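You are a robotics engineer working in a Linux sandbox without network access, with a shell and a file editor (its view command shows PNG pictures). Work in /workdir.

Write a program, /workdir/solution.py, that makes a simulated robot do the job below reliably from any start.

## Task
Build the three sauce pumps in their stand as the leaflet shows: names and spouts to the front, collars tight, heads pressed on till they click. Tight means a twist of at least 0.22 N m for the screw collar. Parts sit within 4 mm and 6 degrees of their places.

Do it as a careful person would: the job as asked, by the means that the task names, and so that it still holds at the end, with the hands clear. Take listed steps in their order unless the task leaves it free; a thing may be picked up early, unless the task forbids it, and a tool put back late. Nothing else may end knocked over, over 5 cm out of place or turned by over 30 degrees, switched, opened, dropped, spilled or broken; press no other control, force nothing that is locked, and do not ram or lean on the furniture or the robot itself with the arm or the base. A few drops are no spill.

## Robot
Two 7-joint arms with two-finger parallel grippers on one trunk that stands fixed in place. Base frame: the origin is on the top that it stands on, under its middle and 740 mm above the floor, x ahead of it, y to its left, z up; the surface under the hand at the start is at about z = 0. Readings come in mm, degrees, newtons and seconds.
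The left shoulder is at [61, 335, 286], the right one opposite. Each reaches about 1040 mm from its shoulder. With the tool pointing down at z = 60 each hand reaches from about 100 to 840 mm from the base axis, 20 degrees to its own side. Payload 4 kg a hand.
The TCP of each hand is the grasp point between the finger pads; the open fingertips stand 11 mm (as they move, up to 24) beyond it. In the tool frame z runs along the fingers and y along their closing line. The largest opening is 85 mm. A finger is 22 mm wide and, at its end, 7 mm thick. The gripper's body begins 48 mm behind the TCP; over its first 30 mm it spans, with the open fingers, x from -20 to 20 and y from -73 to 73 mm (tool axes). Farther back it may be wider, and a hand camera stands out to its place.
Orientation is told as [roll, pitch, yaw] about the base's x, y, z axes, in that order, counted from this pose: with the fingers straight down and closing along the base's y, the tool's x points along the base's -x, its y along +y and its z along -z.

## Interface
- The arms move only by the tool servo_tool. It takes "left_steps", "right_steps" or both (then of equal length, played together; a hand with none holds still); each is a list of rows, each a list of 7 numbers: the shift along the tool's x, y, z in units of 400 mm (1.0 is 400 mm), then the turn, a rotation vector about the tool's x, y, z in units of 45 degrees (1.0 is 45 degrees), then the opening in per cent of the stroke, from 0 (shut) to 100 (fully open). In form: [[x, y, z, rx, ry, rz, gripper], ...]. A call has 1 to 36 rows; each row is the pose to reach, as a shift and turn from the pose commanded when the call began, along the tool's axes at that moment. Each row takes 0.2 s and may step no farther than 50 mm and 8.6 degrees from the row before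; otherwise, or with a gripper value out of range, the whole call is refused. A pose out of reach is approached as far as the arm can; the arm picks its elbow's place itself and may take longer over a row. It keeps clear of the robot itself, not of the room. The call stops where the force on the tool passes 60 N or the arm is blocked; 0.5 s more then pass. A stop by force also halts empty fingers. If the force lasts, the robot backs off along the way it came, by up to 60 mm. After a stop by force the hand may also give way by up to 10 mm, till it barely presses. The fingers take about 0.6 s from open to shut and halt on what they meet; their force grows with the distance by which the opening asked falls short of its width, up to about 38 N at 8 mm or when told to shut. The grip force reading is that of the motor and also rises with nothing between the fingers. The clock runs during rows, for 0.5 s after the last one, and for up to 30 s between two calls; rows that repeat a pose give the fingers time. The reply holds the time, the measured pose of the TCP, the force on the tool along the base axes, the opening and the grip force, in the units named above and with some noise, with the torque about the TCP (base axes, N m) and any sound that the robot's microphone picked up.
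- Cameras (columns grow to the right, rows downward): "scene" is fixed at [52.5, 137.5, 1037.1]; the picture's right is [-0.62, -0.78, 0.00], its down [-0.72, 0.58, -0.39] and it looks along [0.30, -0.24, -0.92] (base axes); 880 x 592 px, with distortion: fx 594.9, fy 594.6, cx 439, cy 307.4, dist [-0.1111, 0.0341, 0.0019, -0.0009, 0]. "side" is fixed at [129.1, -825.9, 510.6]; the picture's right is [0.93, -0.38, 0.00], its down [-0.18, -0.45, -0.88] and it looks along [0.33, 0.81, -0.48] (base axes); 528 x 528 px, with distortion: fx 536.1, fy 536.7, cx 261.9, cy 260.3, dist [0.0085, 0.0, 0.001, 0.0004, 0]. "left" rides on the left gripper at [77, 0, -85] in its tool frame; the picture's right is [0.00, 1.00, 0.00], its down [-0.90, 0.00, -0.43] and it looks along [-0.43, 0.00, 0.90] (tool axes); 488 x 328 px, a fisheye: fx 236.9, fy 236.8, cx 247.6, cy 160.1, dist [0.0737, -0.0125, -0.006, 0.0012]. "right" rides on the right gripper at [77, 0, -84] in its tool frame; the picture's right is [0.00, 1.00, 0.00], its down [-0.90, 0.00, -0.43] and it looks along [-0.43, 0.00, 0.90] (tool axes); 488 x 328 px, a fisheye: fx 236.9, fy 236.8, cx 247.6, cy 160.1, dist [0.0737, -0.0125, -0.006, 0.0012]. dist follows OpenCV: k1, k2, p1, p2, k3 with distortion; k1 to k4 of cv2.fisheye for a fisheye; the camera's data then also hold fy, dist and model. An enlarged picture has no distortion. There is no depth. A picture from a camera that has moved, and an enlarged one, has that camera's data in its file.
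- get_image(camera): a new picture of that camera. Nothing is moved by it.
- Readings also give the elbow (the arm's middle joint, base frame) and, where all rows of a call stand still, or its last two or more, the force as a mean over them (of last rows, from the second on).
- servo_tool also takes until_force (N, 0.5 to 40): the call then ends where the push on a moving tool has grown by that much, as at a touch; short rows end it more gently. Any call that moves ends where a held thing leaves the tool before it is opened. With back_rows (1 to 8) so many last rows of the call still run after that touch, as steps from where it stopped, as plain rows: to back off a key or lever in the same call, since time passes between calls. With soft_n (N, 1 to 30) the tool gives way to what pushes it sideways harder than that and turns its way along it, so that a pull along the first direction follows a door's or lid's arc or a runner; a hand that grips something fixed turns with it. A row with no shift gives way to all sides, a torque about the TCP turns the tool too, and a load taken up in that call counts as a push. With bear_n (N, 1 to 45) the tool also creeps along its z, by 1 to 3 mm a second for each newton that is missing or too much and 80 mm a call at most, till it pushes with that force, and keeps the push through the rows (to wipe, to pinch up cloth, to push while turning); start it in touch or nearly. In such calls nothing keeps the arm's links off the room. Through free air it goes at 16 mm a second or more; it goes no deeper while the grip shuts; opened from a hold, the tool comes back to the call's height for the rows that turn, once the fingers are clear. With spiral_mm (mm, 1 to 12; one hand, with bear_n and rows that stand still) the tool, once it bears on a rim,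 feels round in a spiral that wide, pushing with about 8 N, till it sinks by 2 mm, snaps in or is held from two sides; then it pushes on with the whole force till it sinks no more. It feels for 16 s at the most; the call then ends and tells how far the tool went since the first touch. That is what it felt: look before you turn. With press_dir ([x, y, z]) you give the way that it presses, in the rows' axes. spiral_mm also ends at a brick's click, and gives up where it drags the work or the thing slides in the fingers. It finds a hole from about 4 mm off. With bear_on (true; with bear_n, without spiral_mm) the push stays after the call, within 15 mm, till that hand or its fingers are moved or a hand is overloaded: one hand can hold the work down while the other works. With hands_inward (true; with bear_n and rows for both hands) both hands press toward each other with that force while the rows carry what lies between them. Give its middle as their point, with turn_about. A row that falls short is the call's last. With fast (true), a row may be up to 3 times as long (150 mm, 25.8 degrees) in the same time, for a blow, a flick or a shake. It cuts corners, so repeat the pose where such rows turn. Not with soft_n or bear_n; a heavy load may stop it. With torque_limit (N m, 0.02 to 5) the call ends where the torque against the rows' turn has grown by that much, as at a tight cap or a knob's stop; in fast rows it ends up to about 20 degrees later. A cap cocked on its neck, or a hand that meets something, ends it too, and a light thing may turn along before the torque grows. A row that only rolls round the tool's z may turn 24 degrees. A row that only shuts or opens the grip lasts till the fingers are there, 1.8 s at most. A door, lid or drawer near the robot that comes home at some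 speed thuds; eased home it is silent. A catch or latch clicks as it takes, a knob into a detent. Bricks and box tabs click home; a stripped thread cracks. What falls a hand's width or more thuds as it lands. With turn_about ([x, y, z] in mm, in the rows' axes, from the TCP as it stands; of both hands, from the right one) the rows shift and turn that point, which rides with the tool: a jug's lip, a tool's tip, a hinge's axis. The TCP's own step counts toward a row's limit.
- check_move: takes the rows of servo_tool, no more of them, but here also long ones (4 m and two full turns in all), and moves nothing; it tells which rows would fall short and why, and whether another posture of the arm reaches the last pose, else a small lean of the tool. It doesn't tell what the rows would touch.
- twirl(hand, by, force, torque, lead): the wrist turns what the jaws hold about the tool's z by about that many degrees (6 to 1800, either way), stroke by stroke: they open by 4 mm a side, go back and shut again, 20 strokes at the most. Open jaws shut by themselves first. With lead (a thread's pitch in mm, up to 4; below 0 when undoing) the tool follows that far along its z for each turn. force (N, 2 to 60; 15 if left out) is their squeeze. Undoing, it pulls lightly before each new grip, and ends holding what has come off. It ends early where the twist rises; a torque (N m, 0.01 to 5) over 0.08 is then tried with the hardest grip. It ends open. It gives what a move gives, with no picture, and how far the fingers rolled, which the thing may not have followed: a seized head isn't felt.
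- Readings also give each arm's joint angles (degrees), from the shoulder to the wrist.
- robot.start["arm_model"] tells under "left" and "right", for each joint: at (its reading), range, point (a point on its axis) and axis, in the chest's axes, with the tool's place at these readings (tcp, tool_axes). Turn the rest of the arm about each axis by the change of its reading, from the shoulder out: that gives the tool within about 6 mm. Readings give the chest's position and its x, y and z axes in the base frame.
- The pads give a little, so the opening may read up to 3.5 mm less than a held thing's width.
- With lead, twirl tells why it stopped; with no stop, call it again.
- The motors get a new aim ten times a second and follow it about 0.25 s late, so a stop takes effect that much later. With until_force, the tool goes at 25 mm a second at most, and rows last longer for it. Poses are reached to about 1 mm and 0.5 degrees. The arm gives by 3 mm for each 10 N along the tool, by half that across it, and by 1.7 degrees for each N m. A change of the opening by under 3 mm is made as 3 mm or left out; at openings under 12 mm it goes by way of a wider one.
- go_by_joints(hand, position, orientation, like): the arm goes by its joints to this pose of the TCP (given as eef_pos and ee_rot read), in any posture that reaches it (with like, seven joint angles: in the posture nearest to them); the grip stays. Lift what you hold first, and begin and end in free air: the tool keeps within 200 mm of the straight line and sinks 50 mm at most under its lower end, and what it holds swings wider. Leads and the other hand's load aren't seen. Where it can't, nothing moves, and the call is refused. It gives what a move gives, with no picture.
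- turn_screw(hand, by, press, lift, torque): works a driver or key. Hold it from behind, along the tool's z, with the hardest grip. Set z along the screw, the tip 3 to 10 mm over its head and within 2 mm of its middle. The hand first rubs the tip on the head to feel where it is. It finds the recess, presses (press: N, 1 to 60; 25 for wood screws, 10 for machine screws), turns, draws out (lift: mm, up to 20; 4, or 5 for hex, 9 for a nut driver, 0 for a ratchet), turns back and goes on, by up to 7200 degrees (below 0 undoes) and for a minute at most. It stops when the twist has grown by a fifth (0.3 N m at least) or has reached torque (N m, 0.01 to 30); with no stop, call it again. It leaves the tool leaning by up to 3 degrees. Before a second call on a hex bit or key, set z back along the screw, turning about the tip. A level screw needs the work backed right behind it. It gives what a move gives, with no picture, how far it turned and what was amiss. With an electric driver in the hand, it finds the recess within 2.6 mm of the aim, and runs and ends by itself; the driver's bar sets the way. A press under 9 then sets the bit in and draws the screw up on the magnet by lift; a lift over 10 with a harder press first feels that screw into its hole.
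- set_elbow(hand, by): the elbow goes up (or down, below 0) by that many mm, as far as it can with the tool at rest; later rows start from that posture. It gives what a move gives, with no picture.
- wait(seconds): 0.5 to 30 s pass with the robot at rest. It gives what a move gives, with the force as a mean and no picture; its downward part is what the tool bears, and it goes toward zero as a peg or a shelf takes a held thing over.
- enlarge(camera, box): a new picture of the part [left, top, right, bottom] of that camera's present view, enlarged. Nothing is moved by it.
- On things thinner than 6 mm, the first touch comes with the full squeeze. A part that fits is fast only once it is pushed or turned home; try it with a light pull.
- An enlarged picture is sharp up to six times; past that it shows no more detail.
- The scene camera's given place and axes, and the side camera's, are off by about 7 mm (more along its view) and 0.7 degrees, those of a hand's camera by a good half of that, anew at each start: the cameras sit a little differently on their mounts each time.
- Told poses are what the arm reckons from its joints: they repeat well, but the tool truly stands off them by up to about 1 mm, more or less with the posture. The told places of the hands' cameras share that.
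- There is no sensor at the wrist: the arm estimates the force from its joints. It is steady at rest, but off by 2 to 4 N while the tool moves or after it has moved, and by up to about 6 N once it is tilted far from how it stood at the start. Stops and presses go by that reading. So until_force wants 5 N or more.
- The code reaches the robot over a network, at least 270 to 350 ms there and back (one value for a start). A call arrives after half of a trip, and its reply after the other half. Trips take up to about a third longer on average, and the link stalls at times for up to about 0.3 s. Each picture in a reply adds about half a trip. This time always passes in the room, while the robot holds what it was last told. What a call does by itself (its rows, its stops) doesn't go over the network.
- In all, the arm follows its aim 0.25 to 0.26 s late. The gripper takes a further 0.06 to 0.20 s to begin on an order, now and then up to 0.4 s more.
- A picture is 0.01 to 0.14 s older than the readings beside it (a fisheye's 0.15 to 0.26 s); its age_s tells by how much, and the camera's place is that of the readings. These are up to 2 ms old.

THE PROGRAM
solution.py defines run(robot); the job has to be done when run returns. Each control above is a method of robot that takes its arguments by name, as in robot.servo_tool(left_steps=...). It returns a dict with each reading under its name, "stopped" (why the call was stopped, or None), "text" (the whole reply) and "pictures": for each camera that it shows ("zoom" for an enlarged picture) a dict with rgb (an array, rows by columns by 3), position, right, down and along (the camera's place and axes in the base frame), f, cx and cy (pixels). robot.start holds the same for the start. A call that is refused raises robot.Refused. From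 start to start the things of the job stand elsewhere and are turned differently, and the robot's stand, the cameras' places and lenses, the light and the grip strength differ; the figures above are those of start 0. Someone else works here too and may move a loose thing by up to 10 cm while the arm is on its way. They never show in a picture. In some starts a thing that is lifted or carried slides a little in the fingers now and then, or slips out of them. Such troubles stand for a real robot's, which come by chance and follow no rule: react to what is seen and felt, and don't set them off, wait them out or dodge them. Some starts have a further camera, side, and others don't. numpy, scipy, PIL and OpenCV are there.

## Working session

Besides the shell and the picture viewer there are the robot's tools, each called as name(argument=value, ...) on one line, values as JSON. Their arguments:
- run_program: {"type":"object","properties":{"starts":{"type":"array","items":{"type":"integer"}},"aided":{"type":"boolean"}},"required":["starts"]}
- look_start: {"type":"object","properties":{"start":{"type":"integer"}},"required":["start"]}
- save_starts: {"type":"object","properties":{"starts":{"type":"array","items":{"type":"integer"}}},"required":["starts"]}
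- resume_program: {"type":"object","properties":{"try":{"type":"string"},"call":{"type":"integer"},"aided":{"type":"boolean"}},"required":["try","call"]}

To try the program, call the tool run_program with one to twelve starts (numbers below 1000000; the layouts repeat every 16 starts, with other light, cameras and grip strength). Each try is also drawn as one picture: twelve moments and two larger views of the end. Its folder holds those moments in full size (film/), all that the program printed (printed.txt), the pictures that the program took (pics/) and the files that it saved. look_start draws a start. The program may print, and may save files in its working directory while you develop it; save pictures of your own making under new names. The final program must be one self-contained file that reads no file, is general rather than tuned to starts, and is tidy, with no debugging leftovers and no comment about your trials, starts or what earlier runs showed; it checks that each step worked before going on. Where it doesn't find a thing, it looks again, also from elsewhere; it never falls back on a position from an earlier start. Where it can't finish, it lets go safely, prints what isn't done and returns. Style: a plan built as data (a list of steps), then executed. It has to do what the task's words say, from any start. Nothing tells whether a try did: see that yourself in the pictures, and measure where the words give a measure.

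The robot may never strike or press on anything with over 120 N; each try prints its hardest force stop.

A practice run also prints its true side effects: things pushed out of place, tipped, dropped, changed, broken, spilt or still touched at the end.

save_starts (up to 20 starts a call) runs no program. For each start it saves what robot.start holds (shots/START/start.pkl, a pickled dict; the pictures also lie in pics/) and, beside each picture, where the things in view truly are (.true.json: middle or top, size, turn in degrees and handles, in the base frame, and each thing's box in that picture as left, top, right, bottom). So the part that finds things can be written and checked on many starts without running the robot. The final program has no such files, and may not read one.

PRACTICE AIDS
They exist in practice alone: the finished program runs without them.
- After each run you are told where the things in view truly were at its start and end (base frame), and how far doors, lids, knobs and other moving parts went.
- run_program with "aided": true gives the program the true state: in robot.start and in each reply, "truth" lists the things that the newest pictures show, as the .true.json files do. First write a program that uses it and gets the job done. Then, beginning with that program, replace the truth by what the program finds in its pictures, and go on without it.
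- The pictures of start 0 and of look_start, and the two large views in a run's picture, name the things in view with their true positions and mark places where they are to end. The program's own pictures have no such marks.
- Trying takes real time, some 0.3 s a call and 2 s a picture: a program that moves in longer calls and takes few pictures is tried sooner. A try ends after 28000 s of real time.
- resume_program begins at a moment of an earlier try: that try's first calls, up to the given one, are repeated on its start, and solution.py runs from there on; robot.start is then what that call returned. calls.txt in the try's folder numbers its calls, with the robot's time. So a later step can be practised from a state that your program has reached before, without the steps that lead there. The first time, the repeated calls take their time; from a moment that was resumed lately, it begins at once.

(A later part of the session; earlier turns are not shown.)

```bash
cd /workdir; cat dev/src/f_arm.py
```

```text
# ---------------------------------------------------------------------------------- arms

STROKE, SLIDE, CRUISE = 85.0, 16.0, 130.0
TRAVEL_STEP, CARRYING_STEP = 48.0, 26.0


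class Setback(Exception):
    """An attempt has failed; the step may be tried again."""


class Blocked(Setback):
    """An arm did not get to a pose."""


class Arm:
    """One arm with its gripper and its camera. grasp is the tool's pose in its load's frame."""

    def __init__(self, robot, side):
        self.robot, self.side, self.readings = robot, side, robot.start
        self.opening = STROKE
        self.lens = robot.start["pictures"][side]
        camera = np.eye(4)
        camera[:3] = np.array([self.lens[key] for key in ("right", "down", "along", "position")]).T
        self.camera, self.mount = inv(self.pose) @ camera, np.eye(4)
        self.load, self.grasp = None, None

    def reading(self, name):
        return np.array(self.readings[f"{self.side}_{name}"], float)

    @property
    def pose(self):
        return frame(*self.reading("eef_pos"), *self.reading("ee_rot")[::-1]) @ DOWN

    @property
    def width(self):
        return float(self.reading("width"))

    @property
    def heard_click(self):
        return any(sound in self.readings["text"] for sound in ("snap", "click"))

    @property
    def body(self):
        """Points on the hand and on what it holds, in the tool frame."""
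        points = [cloud_of(gripper(round(self.width)), 12)]
        if self.load is None:
            return np.vstack([*points, cloud_of(gripper(round(self.opening)), 12)])
        return np.vstack([*points, moved(inv(self.grasp), cloud_of(self.load.solids, 12))])

    def distance(self, goal):
        """How far the tool is from a pose, with a degree counted as a millimetre."""
        return norm(motion_of(inv(goal) @ self.pose))

    def call(self, control, **arguments):
        """Uses a control of the robot; returns why it stopped early, if it did."""
        try:
            self.readings = getattr(self.robot, control)(**arguments)
        except self.robot.Refused as refusal:
            raise Setback(f"{control} was refused: {refusal}") from None
        if self.load is not None:
            self.load.pose = self.pose @ inv(self.grasp)
            if self.width < 1.2 or "left the tool" in (self.readings["stopped"] or ""):
                self.load.score, self.load = 0, None
                raise Setback("it slipped from the fingers")
        return self.readings["stopped"]

    def follow(self, poses, **options):
        base, stopped = self.pose, None
        while poses and not stopped:
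            motions = list(itertools.takewhile(lambda motion: norm(motion[3:]) < 160,
                                               (motion_of(inv(base) @ pose) for pose in poses[:36])))
            rows = [[*(motion[:3] / 400).tolist(), *(motion[3:] / 45).tolist(),
                     float(100 * self.opening / STROKE)] for motion in motions]
            stopped = self.call("servo_tool", **{f"{self.side}_steps": rows}, **options)
            base, poses = poses[len(rows) - 1], poses[len(rows):]
            if poses and self.distance(base) > 25:
                return stopped or "out of reach"
        return stopped

    def line(self, goal, step=30.0, **options):
        return self.follow(between(self.pose, goal, step), **options)

    def shift(self, offset):
        return self.line(frame(*offset) @ self.pose)

    def open(self, opening):
        self.opening = float(np.clip(opening, 0, STROKE))
        return self.follow([self.pose])

    def travel(self, goal, room):
        far, laden = norm((goal - self.pose)[:2, 3]) > 100, self.load is not None
        poses = route(self.side, self.pose, goal, room, self.body, SLIDE * (far and laden),
                      CRUISE * (far and not laden), CARRYING_STEP if laden else TRAVEL_STEP)
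        if poses is None:
            raise Blocked(f"the {self.side} arm finds no clear way")
        stopped = self.follow(poses)
        if not stopped and 3 < self.distance(goal) < 25:
            stopped = self.line(goal)
        if stopped or self.distance(goal) > 8:
            self.straighten()
            raise Blocked(f"the {self.side} arm stopped on its way: {stopped or 'out of reach'}")
        if abs(self.reading("joint angles")[2]) > 35 and abs(posture(self.side, goal)[0, 6]) < 140:
            self.call("set_elbow", hand=self.side, by=300)

    def straighten(self):
        """Rises clear of the table, drawing in where it can't, and takes the usual posture if the arm is twisted."""
        for _ in range(4):
            self.shift([0, 0, max(340 - self.pose[2, 3], 0)])
            if self.pose[2, 3] > 300:
                break
            inward = unit((around(self.side, 0, 340, 0) - self.pose)[:2, 3])
            self.line(frame(*70 * inward) @ self.pose, 8, until_force=10)
        usual = JOINT_SIGNS[self.side] * posture(self.side, self.pose)[0]
        if np.abs(self.reading("joint angles") - usual)[:4].max() > 55:
            bearing, radius = polar(self.side, self.pose)[:2]
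            self.shift(frame(yaw=bearing)[:3, 0] * (370 - radius))
            goal = around(self.side, bearing, 370, 340)
            self.call("go_by_joints", hand=self.side, position=goal[:3, 3].tolist(),
                      orientation=[0.0, 0.0, float(yaw_of(goal @ DOWN))],
                      like=(JOINT_SIGNS[self.side] * posture(self.side, goal)[0]).tolist())

    def align(self, goal, height):
        """Comes down toward this height over a goal in short moves, each mending the last one's error."""
        for extra in (9, 6, 4, 2, 0):
            if self.line(raised(goal, height + extra), 5, until_force=8):
                return
            if extra < 9 and norm((self.pose - goal)[:2, 3]) < 0.45:
                return

    def lower(self, goal, beyond=0.0):
        """Comes down on a goal till it touches something; returns the height that is left."""
        self.line(raised(goal, -beyond), 3, until_force=7)
        return (self.pose - goal)[2, 3]

    def feel_round(self):
        """Bears down lightly and feels round for the hole under the load."""
        self.follow([self.pose] * 2, bear_n=10, spiral_mm=4, press_dir=(-self.pose[2, :3]).tolist())

    def press(self, goal, force):
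        """Pushes straight down to a goal and a little more, with at most this force, then eases off.

        Returns the height that is left, and whether a click was heard.
        """
        start, rest = self.pose, self.reading("contact_force")
        ordered, clicked, firm = np.zeros(3), False, 0
        while firm < 3 and -ordered[2] < 60:
            push, error = self.reading("contact_force") - rest, (goal - self.pose)[:3, 3]
            if push[2] > force or error[2] > 3:
                break
            offset = np.r_[np.clip(0.6 * error[:2] + 0.25 * push[:2], -2, 2), -2.5]
            ordered += offset
            stopped = self.shift(offset)
            clicked |= self.heard_click
            firm += (self.pose - goal)[2, 3] < 1.5
            if stopped:
                return (self.pose - goal)[2, 3], clicked
        left = (self.pose - goal)[2, 3]
        self.line(frame(*((self.pose - start)[:3, 3] - ordered)) @ self.pose, 8)
        return left, clicked or self.heard_click

    def picture(self, box):
        picture = self.robot.enlarge(camera=self.side, box=[int(v) for v in box])["pictures"]["zoom"]
        return View(picture, self.mount, self.pose, self.width)

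    def look(self, points, margin=12):
        """An enlarged picture round some points of the room."""
        local = moved(inv(self.pose @ self.camera @ self.mount), points)
        angle = np.arctan2(norm(local[:, :2], axis=1), local[:, 2])[:, None]
        bent = angle * np.polyval([*self.lens["dist"][::-1], 1], np.minimum(angle, 1.3) ** 2)
        size = np.array(self.lens["rgb"].shape[1::-1])
        pixels = np.clip(unit(local[:, :2]) * bent * self.lens["f"] + [self.lens["cx"], self.lens["cy"]], 0, size)
        side = np.clip(np.ptp(pixels, axis=0).max() + 2 * margin, 80, size.min())
        corner = np.clip((pixels.min(0) + pixels.max(0) - side) / 2, 0, size - side)
        return self.picture([*corner, *(corner + side)])
```

```bash
cd /workdir; sed -n 1,380p dev/src/h_job.py
```

```text
# ------------------------------------------------------------------------------- the plan

@dataclass(frozen=True)
class Step:
    """One part of the leaflet: what it is, where it goes in the stand, and how it's made fast."""
    kind: str
    name: str
    pump: str
    place: tuple
    fastening: str = ""

    def __str__(self):
        return f"{self.pump} {self.kind}"


PUMPS = tuple(zip(SAUCES, (-PITCH, 0.0, PITCH)))
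LAYERS = (("crock", ""), ("barrel", ""), ("collar", "screw"), ("plunger", "push"), ("head", "push"))
PLAN = [*(Step(kind, sauce if kind == "crock" else kind, sauce, (POCKET_X, y, HOLDS[kind].seat), fastening)
          for kind, fastening in LAYERS for sauce, y in PUMPS),
        Step("pan", "pan", "drip", (RECESS_X, 0.0, RECESS_FLOOR))]

# How each kind of part can lie on the table or on other things, and how a head is let go to tip toward its foot.
RESTS = {"crock": (frame(), frame(z=28, pitch=90)),
         "barrel": (frame(), frame(z=3.9, pitch=78.2)),
         "collar": (frame(), frame(z=17, pitch=180), frame(z=23.6, pitch=90)),
         "plunger": (frame(), frame(z=6, pitch=90)),
         "head": (frame(), frame(z=13, roll=90) @ frame(yaw=-9), frame(z=13, roll=-90) @ frame(yaw=9),
                  frame(z=21, pitch=3.5, roll=180)),
         "pan": (frame(),)}
PROPPED = {"plunger": (frame(z=RACKED),),
           "crock": (frame(z=LEDGES[-1]), *(frame(z=3, pitch=pitch) @ frame(-28, 0, -62 * (pitch > 90))
                                            for pitch in (15, 30, 45, 60, 75, 105, 120)))}
TIPPED = {"head": (*(frame(z=19.5, roll=roll) @ frame(z=-13.8) for roll in both_ways(35, 125)),
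                   *(frame(z=13, roll=90 * sign) @ frame(yaw=60 * sign) for sign in (1, -1)))}

# How a part can shift between the pads: degrees of freedom, slides, swings, and by how much its fit must be better.
SLIPS = (((1, 2, 5), (0,), (0,), 0),
         ((0, 1, 2, 5), (0, -4, 4, -8, 8), (0,), 0.12),
         ((0, 1, 2, 4), (0, -6, 6), (0, -13, 13), 0.2))

GUIDES = {"barrel": "crock", "collar": "barrel", "plunger": "barrel", "head": "plunger"}
TIGHT_TORQUE, THREAD_PITCH = 0.3, 3.0
ASIDE, HEIGHT, ANGLE = 3.8, 2.8, 5.0  # how far a part may be from its seat
ATTEMPTS, SEEN, FAINTLY_SEEN = 8, 0.4, 0.32
PARKING = {"left": 42, "right": -45}
SURVEY = {"left": (-50, -20, 10), "right": (-75, -45, -15, 15, 45, 75)}
ORBIT = ((55, 150, 100), (100, 200, 130), (150, 150, -10), (-150, 220, 30), (-100, 150, 110), (-55, 220, 40))


# ------------------------------------------------------------------------------ the bench

class Bench:
    """The arms and what is known of the table: finding things and getting about."""

    def __init__(self, robot):
        self.arms = [Arm(robot, side) for side in ("left", "right")]
        self.kit, self.worktop = [], np.empty((0, 3))

    @property
    def stand(self):
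        return self.kit[0]

    def room(self, *without):
        away = [*without, *(arm.load for arm in self.arms)]
        return Room([part for part in self.kit if part not in away], self.worktop)

    def park(self, arm):
        goal = around(arm.side, PARKING[arm.side], 420, 320)
        if norm((arm.pose - goal)[:3, 3]) > 20:
            arm.travel(goal, self.room())

    def go(self, arm, goal):
        for other in self.arms:
            if other is not arm:
                self.park(other)
        arm.travel(goal, self.room())

    def vantages(self, arm, poses):
        """Those of some tool poses that are clear and easy to take, with their costs; earlier ones cost less."""
        room, body = self.room(), arm.body
        costs = [strain(arm.side, pose, body, room) + 4 * rank if room.gap(moved(pose, body)) >= 8 else np.inf
                 for rank, pose in enumerate(poses)]
        return [(cost, arm, pose) for cost, pose in zip(costs, poses) if cost < 65]

    def take(self, vantages):
        """Goes to the best of some vantages that can be reached; returns the arm that did, if any."""
        for _, arm, pose in sorted(vantages, key=lambda vantage: vantage[0])[:3]:
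            with suppress(Blocked):
                self.go(arm, pose)
                return arm
        return None

    def hover(self, spot, heights, turns, back=0.0):
        """Takes an open hand over a spot, or as near to it as is easy; returns the arm that got there, if any."""
        arm = min(self.arms, key=lambda arm: norm(spot[:2] - SHOULDER[arm.side][:2]))
        arm.opening = STROKE
        for shift in (0, 70, -70, 140):
            bearing, radius = polar(arm.side, frame(spot[0] + shift, spot[1]) @ DOWN)[:2]
            poses = [around(arm.side, bearing, np.clip(radius, 290, 600), height, turn) @ frame(back)
                     for height in heights for turn in turns]
            if self.take(self.vantages(arm, poses)):
                return arm
        return None

    def peek(self, arm, tool, height):
        """Goes over a tool pose, set back so that the camera looks straight at what lies under it."""
        room = self.room()
        poses = [raised(tool, height) @ frame(height * max(-tool[2, 0], 0) - back) for back in (60, 45, 25, 0)]
        poses = [raised(pose, max(room.lift(moved(pose, arm.body)), 0)) for pose in poses]
        if not self.take(self.vantages(arm, poses)):
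            self.go(arm, poses[-1])

    def confront(self, arm, pose):
        """Goes where the camera looks at a thing from its front; tells whether it got there."""
        poses = [pose @ frame(yaw=skew) @ frame(out, 0, height, 180) @ DOWN
                 for out, height in ((70, 110), (30, 120), (60, 180), (-5, 140)) for skew in (0, 30, -30)]
        return self.take(self.vantages(arm, poses)) is not None

    def scan(self, radius=420):
        """Views of the whole table from high above."""
        views = []
        for arm in self.arms:
            for bearing in SURVEY[arm.side]:
                with suppress(Blocked):
                    self.go(arm, around(arm.side, bearing, radius, 320))
                    views += [arm.picture([30, 0, 260, 230]), arm.picture([228, 0, 458, 230])]
        return views

    def orbit(self, arm, centre):
        """Views of one spot from all round it."""
        bearing, views = polar(arm.side, frame(*centre) @ DOWN)[0], []
        for turn, height, back in ORBIT:
            poses = [frame(*centre, height + extra, bearing + turn) @ frame(-back) @ DOWN for extra in (0, 40, 80)]
            if self.take(self.vantages(arm, poses)):
                views += [arm.look(moved(frame(*centre), rod(radius, 0, 20).cloud(30))) for radius in (150, 55)]
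        return views

    def survey(self):
        """Finds the kit, and on the way how each camera sits on its hand."""
        for arm in self.arms:
            arm.straighten()
        for radius in (420, 340, 500):
            scanned = self.scan(radius)
            stand = find_stand(scanned)
            if stand.score > 0.22:
                break
        else:
            raise Setback("the stand is nowhere to be seen")
        self.kit, views = [stand, find_leaflet(stand, scanned)], []
        for arm in sorted(self.arms, key=lambda arm: norm(SHOULDER[arm.side] - stand.pose[:3, 3])):
            spoke = stand.pose[:2, 3] - [20, 0] - SHOULDER[arm.side][:2]
            centre = SHOULDER[arm.side][:2] + spoke * min(1, 540 / norm(spoke))
            close = self.orbit(arm, centre)
            marks = sorted((part for part in self.kit if part.kind not in ("leaflet", "plunger")),
                           key=lambda part: norm(part.pose[:2, 3] - centre))
            calibrate(arm.mount, marks[:3], close)
            views += close + [view for view in scanned if view.mount is arm.mount]
            self.kit = find_kit(stand, views)
            fit([part for part in self.kit if part.kind not in ("leaflet", "plunger")],
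                [view for view in views if view.mount is arm.mount], self.kit[1:2], (2, 1.5, 1), mount=arm.mount)
            fit(self.kit[:1] + self.kit[2:], views, self.kit[1:2], (2, 1.5, 1))
        self.worktop = np.vstack([part.cloud(100) for part in self.kit])

    def refit(self, part, views, spread=3.0, doubt=0.11):
        """Corrects a part's pose from close views; tells whether they show it. A tilt must fit better by doubt."""
        others = [other for other in self.kit if other is not part]
        found = best_fit(part, views, others, [start for pose in look_alikes(part) for start in near(pose, spread)])
        if part.kind in ROUND:
            found = best_fit(part, views, others, [found.pose, *all_near(part.pose, 3.6)], reaches=(1.5, 1, 1))
        if part.kind == "pan":
            error = lengthwise_error(found, views, others)
            found = best_fit(part, views, others, [found.pose @ frame(0, error)]) if error else found
        if len(views) > 1:
            overlap = lambda copy: sum(copy.share_in(other) for other in others)
            fits_in = lambda copy: overlap(copy) < 2 * overlap(part) + 0.2
            higher = best_fit(part, views, others, [raised(found.pose, z) for z in (0, 4, -4)], fits_in,
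                              freedom=UPRIGHT)
            askew = best_fit(part, views, others, tilted(found.pose), fits_in,
                             freedom=FREE, reaches=(6, 4, 2.5, 1.5, 1, 1))
            found = max((found, 0), (higher, 0.05), (askew, doubt), key=lambda pair: pair[0].score - pair[1])[0]
        seen = found.score > (FAINTLY_SEEN if is_faint(part) else SEEN)
        if seen:
            part.pose, part.score = found.pose, found.score
        return seen

    def lose(self, part, reason):
        part.score, part.misses = 0, (*part.misses, part.pose)
        raise Setback(reason)

    def seek(self, part, *places):
        """Finds a lost part, which may also be at one of some places."""
        last, doubtful = part.pose, (*places, *part.misses)
        for finds in self.sightings(part, places):
            finds.sort(key=lambda found: 0.25 * sum(norm((found.pose - pose)[:3, 3]) < 8 for pose in doubtful)
                       - found.score)
            for found in finds[:4]:
                part.pose = found.pose
                views = self.close_views(part)
                self.refit(part, views, 5)
                rolled = find_rolled(part, views, self.kit, self.room(part))
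                if rolled.score > max(part.score, SEEN) + 0.05:
                    part.pose, part.score = rolled.pose, rolled.score
                if part.score:
                    return
            part.pose = last
        raise Setback("it is nowhere to be seen")

    def sightings(self, part, places):
        """What may be a lost part: first round its last place, then on the stand, then on the whole table."""
        known, room = [other for other in self.kit if other is not part], self.room(part)
        rests = RESTS[part.kind] + PROPPED.get(part.kind, ())

        def lying(centre, half, rests):
            sweep = Sweep(views, centre, half, STOCK[part.kind].cell)
            return [found for found in find(part.kind, sweep, known, rests) if found.name == part.name]

        views = self.overview(part.pose[:2, 3])
        yield [*find_at(part, views, known, [part.pose, *places]), *lying(part.pose[:2, 3], 170, rests),
               *find_fallen(part, views, known, room)]
        views += self.overview(self.stand.pose[:2, 3])
        ledges = [raised(rest, level) for level in LEDGES for rest in RESTS[part.kind]]
        yield [found for found in lying(self.stand.pose[:2, 3], 160, ledges) if room.bears(found)]
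        views += self.scan(460)
        yield lying(self.stand.pose[:2, 3], 540, rests)

    def close_views(self, part):
        """Views of a part from two sides."""
        middle = part.cloud(100).mean(0)
        arms = (self.hover(middle, middle[2] + np.array([100, 150, 220]), turns, 45)
                for turns in ((50, 20, -60), (130, 160, 90)))
        return [arm.look(part.cloud(100)) for arm in arms if arm]

    def neighbours(self, part, reach):
        """The other parts that lie loose on the table within some reach of a part."""
        return [other for other in self.kit
                if other is not part and other.kind in HOLDS and other.cloud(8)[:, 2].min() < 3.5
                and norm(other.cloud(8)[:, None, :2] - part.cloud(8)[:, :2], axis=2).min() < reach]

    def take_stock(self, part):
        """Looks whether the parts round one still lie as they did; tells whether any was found elsewhere."""
        strays = [other for other in self.neighbours(part, 130) if not self.refit(other, self.close_views(other), 5)]
        for other in strays:
            other.score = 0
            with suppress(Setback):
                self.seek(other)
        return any(other.score for other in strays)

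    def seek_stand(self):
        """Finds the stand anew, and with it what has been built in it."""
        views = self.overview(self.stand.pose[:2, 3])
        built = [part for part in self.kit[1:] if part.kind in HOLDS and part.pose[2, 3] > 4
                 and norm((part.pose - self.stand.pose)[:2, 3]) < 110]
        starts = [self.stand.pose, find_stand(views, self.stand.pose[:2, 3], 280).pose]
        found = best_fit(self.stand, views, [], starts, reaches=(6, 4, 2, 1.5, 1))
        for part in [*built, self.stand]:
            part.pose = found.pose @ inv(self.stand.pose) @ part.pose
        self.stand.score = found.score

    def overview(self, spot):
        """Views of a spot and its surroundings from three sides."""
        arms = (self.hover(spot, (230, 320), (turn,)) for turn in (50, 130, -90))
        return [arm.picture(box) for arm in arms if arm for box in ([40, 0, 280, 240], [208, 0, 448, 240])]

    def find_name(self, crock):
        """Looks at a crock's faces and turns its frame so that x points out of the one with the name."""
        arms = sorted(self.arms, key=lambda arm: abs(norm(crock.pose[:2, 3] - SHOULDER[arm.side][:2]) - 430))
        strokes = np.full(4, np.nan)
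        for arm in arms:
            arm.opening = STROKE
            faces = {quarter: crock.pose @ frame(yaw=90 * quarter) for quarter in np.flatnonzero(np.isnan(strokes))}
            for quarter in sorted(faces, key=lambda q: polar(arm.side, faces[q] @ frame(70, 0, 100, 180) @ DOWN)[5]):
                if self.confront(arm, faces[quarter]):
                    view = arm.look(crock.cloud(100))
                    if not self.refit(crock, [view]):
                        self.lose(crock, "it is not where it was")
                    strokes[quarter] = lettering(crock.pose @ frame(yaw=90 * quarter), view, self.kit)
            seen = np.sort(strokes[~np.isnan(strokes)])
            if len(seen) > 1 and seen[-1] > max(2 * seen[-2], 0.13):
                crock.pose = crock.pose @ frame(yaw=90 * np.nanargmax(strokes))
                return True
        return False


# -------------------------------------------------------------------------------- the job

@dataclass(frozen=True, eq=False)
class Way:
    """A way to carry a part: with which arm, gripped how, and to which pose."""
    cost: float
    arm: Arm
    width: float
    opening: float
    grasp: np.ndarray
    goal: np.ndarray


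class Job(Bench):
    """Carries out the plan."""

    def __init__(self, robot):
        super().__init__(robot)
        self.parts, self.named, self.fast, self.tried = {}, set(), set(), []

    def persist(self, title, action, *arguments):
        """Does something, with fresh attempts after setbacks; tells whether it is done."""
        self.tried = []
        for _ in range(ATTEMPTS):
            try:
                action(*arguments)
                return True
            except Setback as setback:
                print(f"{title}: {setback}")
        return False

    def attempt(self, step):
        part = self.part_for(step)
        self.let_go()
        if self.stand.score == 0:
            self.seek_stand()
        if part.score == 0:
            self.seek(part, raised(self.seat(step), HOLDS[part.kind].perch))
            self.named.discard(part)
            self.fast.discard(step)
        if part.kind == "crock" and part not in self.named:
            self.stand_up(part)
            if not self.find_name(part):
                self.move_aside(part)
                raise Setback("its name can't be made out where it stood")
            self.named.add(part)
        if step not in self.fast and not self.is_in(step):
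            way = self.handy_way(part, lambda part: alike(part.kind, self.seat(step)))
            self.pick(part, way)
            self.set_in(step, way.arm, inv(self.seat(step)) @ way.goal)
        if step.fastening and step not in self.fast:
            getattr(self, step.fastening)(step)
            self.fast.add(step)
        self.check(step)

    def part_for(self, step):
        if step not in self.parts:
            spare = [part for part in self.kit if part.name == step.name and part not in self.parts.values()]
            if not spare:
                spare = [Part(step.kind, self.stand.pose.copy(), name=step.name)]
                self.kit += spare
            self.parts[step] = min(spare, key=lambda part: norm((part.pose - self.stand.pose)[:2, 3]))
        return self.parts[step]

    def guide(self, step):
        """The part that takes this step's part."""
        return next((part for other, part in self.parts.items()
                     if (other.pump, other.kind) == (step.pump, GUIDES.get(step.kind))), self.stand)

    def seat(self, step):
        """Where a step's part belongs: in the stand, on the axis of the part that takes it."""
        pose, guide = self.stand.pose @ frame(*step.place), self.guide(step)
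        if guide is not self.stand:
            pose[:2, 3] = moved(guide.pose, np.array([0, 0, max(solid.z1 for solid in guide.solids)]))[:2]
        return pose

    def misfit(self, step):
        """How far a step's part is from its seat: sideways, in height, and by angle."""
        seats = alike(step.kind, self.seat(step)) + alike(step.kind, self.stand.pose @ frame(*step.place))
        error = min((motion_of(inv(seat) @ self.parts[step].pose) for seat in seats), key=norm)
        return norm(error[:2]), error[2], norm(error[3:6 if SYMMETRY[step.kind] else 5])

    def is_in(self, step):
        aside, height, angle = self.misfit(step)
        straight = lean_of(self.parts[step].pose) < 10 if step.kind == "head" else angle < ANGLE
        return aside < ASIDE and height < HOLDS[step.kind].perch + HEIGHT and straight

    # Picking up

    def ways(self, part, goals, *makeshifts):
        """The ways to carry a part to one of some goals, the best first."""
        room, ways = self.room(part), []
        for arm, hold in itertools.product(self.arms, (HOLDS[part.kind], *makeshifts)):
            idle = norm((arm.pose - self.stand.pose)[:2, 3]) / 100
            for cost, opening, grasp, goal in transfers(arm.side, part, hold, goals, room):
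```

```bash
cd /workdir; sed -n 381,730p dev/src/h_job.py
```

```text
                again = sum(other is arm and np.trace((part.pose @ grasp)[:3, :3].T @ tool[:3, :3]) > 2.6
                            for other, tool in self.tried)
                ways.append(Way(cost + idle + 25 * again, arm, hold.width, opening, grasp, goal))
        return sorted(ways, key=lambda way: way.cost)

    def passable(self, part, ways):
        """The first of some ways on which the arm has room to carry the part, if there is one."""
        room = self.room(part)
        for way in ways[:30]:
            body = np.vstack([cloud_of(gripper(round(way.width)), 12),
                              moved(inv(way.grasp), cloud_of(part.solids, 12))])
            goal = raised(way.goal @ way.grasp, HOLDS[part.kind].clear + 4)
            if route(way.arm.side, part.pose @ way.grasp, goal, room, body, SLIDE, 0, CARRYING_STEP):
                return way
        return None

    def free_places(self, part, rests):
        """Poses for a part on open table, within easy reach of an arm."""
        room, places = self.room(part), []
        spots = np.array(list(itertools.product(range(180, 520, 20), range(-760, 400, 20))), float)
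        reach = np.array([np.abs(norm(spots - SHOULDER[arm.side][:2], axis=1) - 420) for arm in self.arms])
        merit = (np.minimum(room.space(spots), 130) - 0.25 * reach.min(0)
                 - 0.05 * norm(spots - part.pose[:2, 3], axis=1))
        for _ in range(3):
            spot = spots[np.argmax(merit)]
            merit[norm(spots - spot, axis=1) < 80] = -np.inf
            for rest, yaw in itertools.product(rests, range(0, 360, 30)):
                middle = replace(part, pose=rest).cloud(100).mean(0)
                place = frame(*spot, yaw=yaw) @ frame(*-middle[:2]) @ rest
                if room.gap(replace(part, pose=place).cloud(8) * [1, 1, 0] + [0, 0, 2]) >= 8:
                    places.append(place)
        return places

    def carry(self, part, way):
        self.pick(part, way)
        self.put_down(way.arm, way.goal)

    def make_room(self):
        """Moves the heads that the growing pumps would hem in to open table, while that is easy."""
        poses, later = {part: part.pose for part in self.kit}, {}
        for step in PLAN:
            part = self.part_for(step)
            if step.kind == "head" and part.score:
                later[part] = self.outlook(part, part.pose, lambda part: alike("head", self.seat(step)))
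            part.pose = self.seat(step)
        for part in self.kit:
            part.pose = poses.get(part, self.stand.pose)
        for part in later:
            if later[part] > 15 + self.outlook(part, part.pose, self.upright_places):
                self.persist("moving a head aside", self.move_aside, part)

    def upright_places(self, part):
        return self.free_places(part, [frame()])

    def move_aside(self, part):
        self.let_go()
        if part.score == 0:
            self.seek(part)
        self.carry(part, self.handy_way(part, self.upright_places))

    def stand_up(self, part):
        """Sets a part that has fallen over on its foot again."""
        if lean_of(part.pose) > 8:
            self.carry(part, self.handy_way(part, self.upright_places))

    def handy_way(self, part, goals_of):
        """The best way to one of a part's goals; if there is none, it is freed or laid down anew till there is."""
        for _ in range(6):
            way = self.passable(part, self.ways(part, goals_of(part)))
            if way:
                return way
            self.worktop = np.vstack([self.worktop, part.cloud(100)])  # where it lies is known ground
            tipped = [pose for pose in TIPPED.get(part.kind, ()) if lean_of(pose) < lean_of(part.pose) - 30]
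            places = self.free_places(part, [*RESTS[part.kind], *tipped])
            ways = self.ways(part, places, *(hold for kind, hold in MAKESHIFTS if kind == part.kind))
            distinct = {id(way.goal): way for way in reversed(ways)}.values()
            ways = sorted(distinct, key=lambda way: way.cost + self.outlook(part, way.goal, goals_of))
            way = self.passable(part, ways)
            if way:
                self.carry(part, way)
            elif not (self.take_stock(part) or self.clear_round(part)):
                self.nudge(part)
            if part.score == 0:
                self.seek(part)
        raise Setback("it does not come to lie handily")

    def clear_round(self, part):
        """Carries off a part that crowds this one; tells whether there was one."""
        for other in self.neighbours(part, 25):
            way = self.passable(other, self.ways(other, self.free_places(other, RESTS[other.kind])))
            if way:
                self.carry(other, way)
                return True
        return False

    def nudge(self, part):
        """Slides a part that no hand can grip toward open table, with the shut fingertips."""
        before, after, part.score = self.room(), self.room(part), 0
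        options = [(cost, arm, start, end) for arm in self.arms
                   for cost, start, end in pushes(arm.side, part, before, after) if cost < np.inf]
        if not options:
            raise Setback("no hand can take it as it lies")
        _, arm, start, end = min(options, key=lambda option: option[0])
        arm.open(0)
        self.go(arm, raised(start, 45))
        arm.align(start, 20)
        if arm.lower(start) < 2.5:
            arm.line(end, 5, until_force=10)
            part.pose = frame(*(arm.pose - start)[:2, 3]) @ part.pose
        arm.shift([0, 0, 50])
        arm.opening = STROKE

    def outlook(self, part, pose, goals_of):
        """The cost of carrying a part to one of its goals from another pose."""
        here, part.pose = part.pose, pose
        ways = self.ways(part, goals_of(part))
        part.pose = here
        return ways[0].cost if ways else 1000 + 5 * lean_of(pose)

    def pick(self, part, way):
        arm, grasp, before = way.arm, way.grasp, part.pose
        self.tried.append((arm, part.pose @ grasp))
        arm.opening = way.opening
        self.peek(arm, part.pose @ grasp, 60)
        views = [arm.look(part.cloud(100))]
        seen = self.refit(part, views, 5)
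        if seen:
            arm.travel(raised(part.pose @ grasp, 45), self.room(part))
            views.append(arm.look(part.cloud(100)))
        if not (seen and self.refit(part, views)):
            self.tried.pop()
            self.lose(part, "it is not where it was")
        if norm(motion_of(inv(before) @ part.pose)) > 9:
            self.tried.pop()
            raise Setback("it lies otherwise than it seemed")
        tool, part.tone = part.pose @ grasp, tint(part, views, self.kit)
        arm.align(tool, 16)
        if arm.lower(tool) < 2.5:
            arm.open(0)
            if max(way.width - 3.5, 1) < arm.width < way.width + 3.5:
                error = (inv(tool) @ arm.pose)[:3, 3]
                arm.load, arm.grasp = part, grasp @ frame(error[0], 0, error[2])
                part.pose = arm.pose @ inv(arm.grasp)
                return self.draw_out(arm)
            arm.open(way.opening)
        arm.shift([0, 0, 50])
        self.take_stock(part)
        raise Setback("the fingers did not close on it")

    # Setting down

    def set_in(self, step, arm, turn):
        hold, guide = HOLDS[step.kind], self.guide(step)
        tool = lambda back=0.0: self.seat(step) @ frame(back) @ turn @ arm.grasp
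        left = lambda: (arm.pose - tool())[2, 3]
        for trial in range(3):
            self.peek(arm, tool(hold.run_up), hold.clear)
            view = arm.look(guide.cloud(100))
            if not self.refit(guide, [view], 2) and view.shows(guide.cloud(6), [arm.load]).mean() > 0.2:
                self.stand.score = 0
                raise Setback(f"the {guide.kind} is not where it was")
            arm.travel(raised(tool(hold.run_up), hold.clear + 4), self.room())
            self.mend_grasp(arm, 0.4 if trial else 1)
            arm.align(tool(), hold.entry + 2)
            arm.lower(tool(), 3)
            if step.fastening == "push" and left() < hold.entry + 3:
                self.start_push(step, arm, tool())
            elif left() > hold.snag and not self.mend_grasp(arm):
                arm.feel_round()
            if left() < hold.loose:
                return self.release(arm, raised(self.seat(step) @ turn, max(left(), 0)))
            print(f"{step}: it stops {left():.0f} mm over its seat")
            arm.shift([0, 0, hold.clear - left()])
            self.draw_out(arm)
        raise Setback("it does not go in")

    def draw_out(self, arm):
        """Takes a held pan that lies under the spouts out to the front, where it can be lifted."""
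        hold, points = HOLDS[arm.load.kind], moved(inv(self.stand.pose @ frame(RECESS_X)), arm.load.cloud(100))
        if hold.run_up and (np.abs(points.mean(0)[:2]) < (45, 230)).all():
            arm.shift([0, 0, max(hold.seat + hold.entry + 16 - points[:, 2].min(), 0)])
            arm.shift(self.stand.pose[:3, 0] * max(hold.run_up - 18 - points[:, 0].min(), 0))

    def start_push(self, step, arm, tool):
        """Presses a held part in. If it gives no way to a light push, it may stand on the rim."""
        left, clicked = arm.press(tool, 24)
        if not clicked and left > HOLDS[step.kind].perch:
            arm.feel_round()
        if not clicked and left > 1.5:
            clicked = arm.press(tool, 45)[1]
        if clicked:
            self.fast.add(step)

    def mend_grasp(self, arm, caution=1.0):
        """Looks whether the load has sunk, slid or swung between the pads, and allows for that."""
        part, closing = arm.load, arm.pose[:3, 1]
        pads = frame(*moved(arm.pose, np.array([0, 0, fingertip(arm.width) - 8])),
                     yaw=np.degrees(np.arctan2(-closing[0], closing[1])))
        corners = part.cloud(100)
        view = arm.look(np.vstack([corners, corners - [0, 0, SLIDE]]))
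        best, deepest = replace(part, score=-1), int(corners[:, 2].max() - pads[2, 3]) + 10
        for freedom, slides, swings, doubt in SLIPS:
            starts = [pads @ frame(slide, 0, -sink, pitch=swing) @ inv(pads) @ part.pose
                      for sink, slide, swing in itertools.product(range(0, deepest, 3), slides, swings)]
            found = best_fit(part, [view], [], starts, freedom=freedom, axes=pads, reaches=(3, 2, 1.5, 1, 1),
                             allowed=lambda copy: (copy.cloud(100) - corners).mean(0)[2] < 6)
            best = max(best, replace(found, score=found.score - doubt), key=lambda copy: copy.score)
        slid = norm(best.cloud(100) - corners, axis=1).max() > caution * HOLDS[part.kind].blur
        if slid:
            part.pose, arm.grasp = best.pose, inv(best.pose) @ arm.pose
        return slid

    def put_down(self, arm, goal):
        self.go(arm, raised(goal @ arm.grasp, SLIDE + 14))
        self.mend_grasp(arm)
        arm.align(goal @ arm.grasp, 6)
        arm.lower(goal @ arm.grasp, 2)
        part = arm.load
        self.release(arm, goal)
        if abs(arm.pose[2, 1]) > 0.5:
            arm.line(arm.pose @ frame(z=-25))
        if abs(arm.pose[2, 1]) > 0.5 or (part.kind in TIPPED and lean_of(goal) > 8):
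            part.score = 0
        arm.shift([0, 0, 45])

    def release(self, arm, resting):
        arm.load.pose, arm.load = resting, None
        arm.open(arm.width + 9)

    def let_go(self):
        """Sets what a hand still holds down on the table."""
        for arm in (arm for arm in self.arms if arm.load is not None):
            room, hand = self.room(), cloud_of(gripper(round(arm.width + 8)), 10)
            places = sorted(self.free_places(arm.load, RESTS[arm.load.kind]), key=lambda goal: (
                strain(arm.side, goal @ arm.grasp, hand, room) + lean_of(goal)
                + arm.distance(goal @ arm.grasp) / 20))
            for goal in places[:12:3]:
                with suppress(Blocked):
                    self.put_down(arm, goal)
                    break
            else:
                raise Setback("there is no way to put it down")

    # Making fast

    def upright_tool(self, step, height, opening, turns=ALL_ROUND):
        """An arm and its tool pose straight over a step's seat, as near as may be to how it stands."""
        room, hand, ways = self.room(self.parts[step]), cloud_of(gripper(round(opening)), 10), []
        for arm, turn in itertools.product(self.arms, turns):
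            tool = self.seat(step) @ frame(z=height, yaw=turn) @ DOWN
            change = motion_of(inv(arm.pose) @ tool)
            ways.append((strain(arm.side, tool, hand, room, 30) + norm(change[:3]) / 20 + norm(change[3:]) / 10,
                         arm, tool))
        cost, arm, tool = min(ways, key=lambda way: way[0])
        if cost == np.inf:
            raise Setback("no hand can get at it")
        return arm, tool

    def screw(self, step):
        hold, collar = HOLDS["collar"], self.parts[step]
        arm, tool = self.upright_tool(step, hold.lowest + fingertip(hold.width), hold.width + 12)
        tool = raised(tool, np.clip(self.misfit(step)[1], 0, hold.perch))
        arm.opening = hold.width + 12
        if arm.distance(tool) > 12:
            self.go(arm, raised(tool, 40))
        arm.line(tool, 5, until_force=8)
        arm.line(tool)
        for _ in range(3):
            stopped = arm.call("twirl", hand=arm.side, by=900, force=20, torque=TIGHT_TORQUE, lead=THREAD_PITCH)
            arm.opening = arm.width
            if stopped:
                break
        collar.pose = self.seat(step)
        if "torque" not in (stopped or ""):
            raise Setback(f"it does not come tight: {stopped}")

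    def push(self, step):
        """Presses a part home with the shut fingertips."""
        hold = HOLDS[step.kind]
        arm, tool = self.upright_tool(step, hold.height + fingertip(0), 0)
        self.go(arm, raised(tool, hold.perch + 18))
        arm.open(0)
        arm.align(tool, hold.perch + 4)
        arm.lower(tool, 3)
        left = arm.press(tool, 50)[0]
        arm.shift([0, 0, 25])
        arm.opening = STROKE / 2
        self.parts[step].pose[2, 3] = step.place[2] + max(left, 0)
        if left > 2:
            raise Setback(f"it stays {left:.0f} mm from home")

    def true_up(self, step):
        """Grips a head as it sits on its pump, and turns it till it is upright with its spout to the front."""
        hold, head, seat = HOLDS["head"], self.parts[step], self.seat(step)
        height, opening, askew = hold.lowest + fingertip(hold.width), hold.width + 12, yaw_of(inv(seat) @ head.pose)
        arm, tool = self.upright_tool(step, height, opening, (askew, askew + 180))
        grasp, arm.opening = inv(seat @ frame(yaw=askew)) @ tool, opening
        self.go(arm, raised(head.pose @ grasp, 30))
        arm.align(head.pose @ grasp, 4)
        arm.lower(head.pose @ grasp)
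        arm.open(0)
        head.pose = frame(*head.pose[:3, 3], yaw_of(seat))
        arm.line(head.pose @ grasp)
        arm.open(opening)

    # Checking

    def measure(self, step):
        """Looks at a part from two places; returns its misfit. The pan's height shows only from the front."""
        part = self.parts[step]
        arm, tool = self.upright_tool(step, max(HOLDS[step.kind].height, 150 * (step.kind == "pan")) + 40, 60)
        if step.kind != "pan" or not self.confront(arm, self.seat(step)):
            self.go(arm, tool)
        views = [arm.look(part.cloud(100))]
        self.peek(arm, tool, 20)
        views.append(arm.look(part.cloud(100)))
        seen = self.refit(part, views, doubt=0) if step.kind == "head" else self.refit(part, views)
        if not seen or (step.kind == "pan" and tint(part, views)[0] > STOCK["pan"].light[1]):
            self.lose(part, "it is not seen in its place")
        return self.misfit(step)

    def check(self, step):
        aside, height, angle = self.measure(step)
        for _ in range(2):
            if step.kind == "head" and self.is_in(step) and height < HEIGHT and angle > 3:
                self.true_up(step)
                aside, height, angle = self.measure(step)
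        if height > HEIGHT:
            self.fast.discard(step)
        if aside > ASIDE or abs(height) > HEIGHT or angle > ANGLE:
            raise Setback(f"it sits {aside:.0f} mm aside, {height:.0f} mm high and {angle:.0f} degrees off")

    def withdraw(self):
        self.let_go()
        for arm in self.arms:
            self.park(arm)


def run(robot):
    job, todo = Job(robot), list(PLAN)
    if job.persist("finding the kit", job.survey):
        job.make_room()
        while todo and job.persist(todo[0], job.attempt, todo[0]):
            todo.pop(0)
    job.persist("clearing the hands", job.withdraw)
    print("Not done: " + ", ".join(map(str, todo)) if todo else "All three pumps are built.")
```

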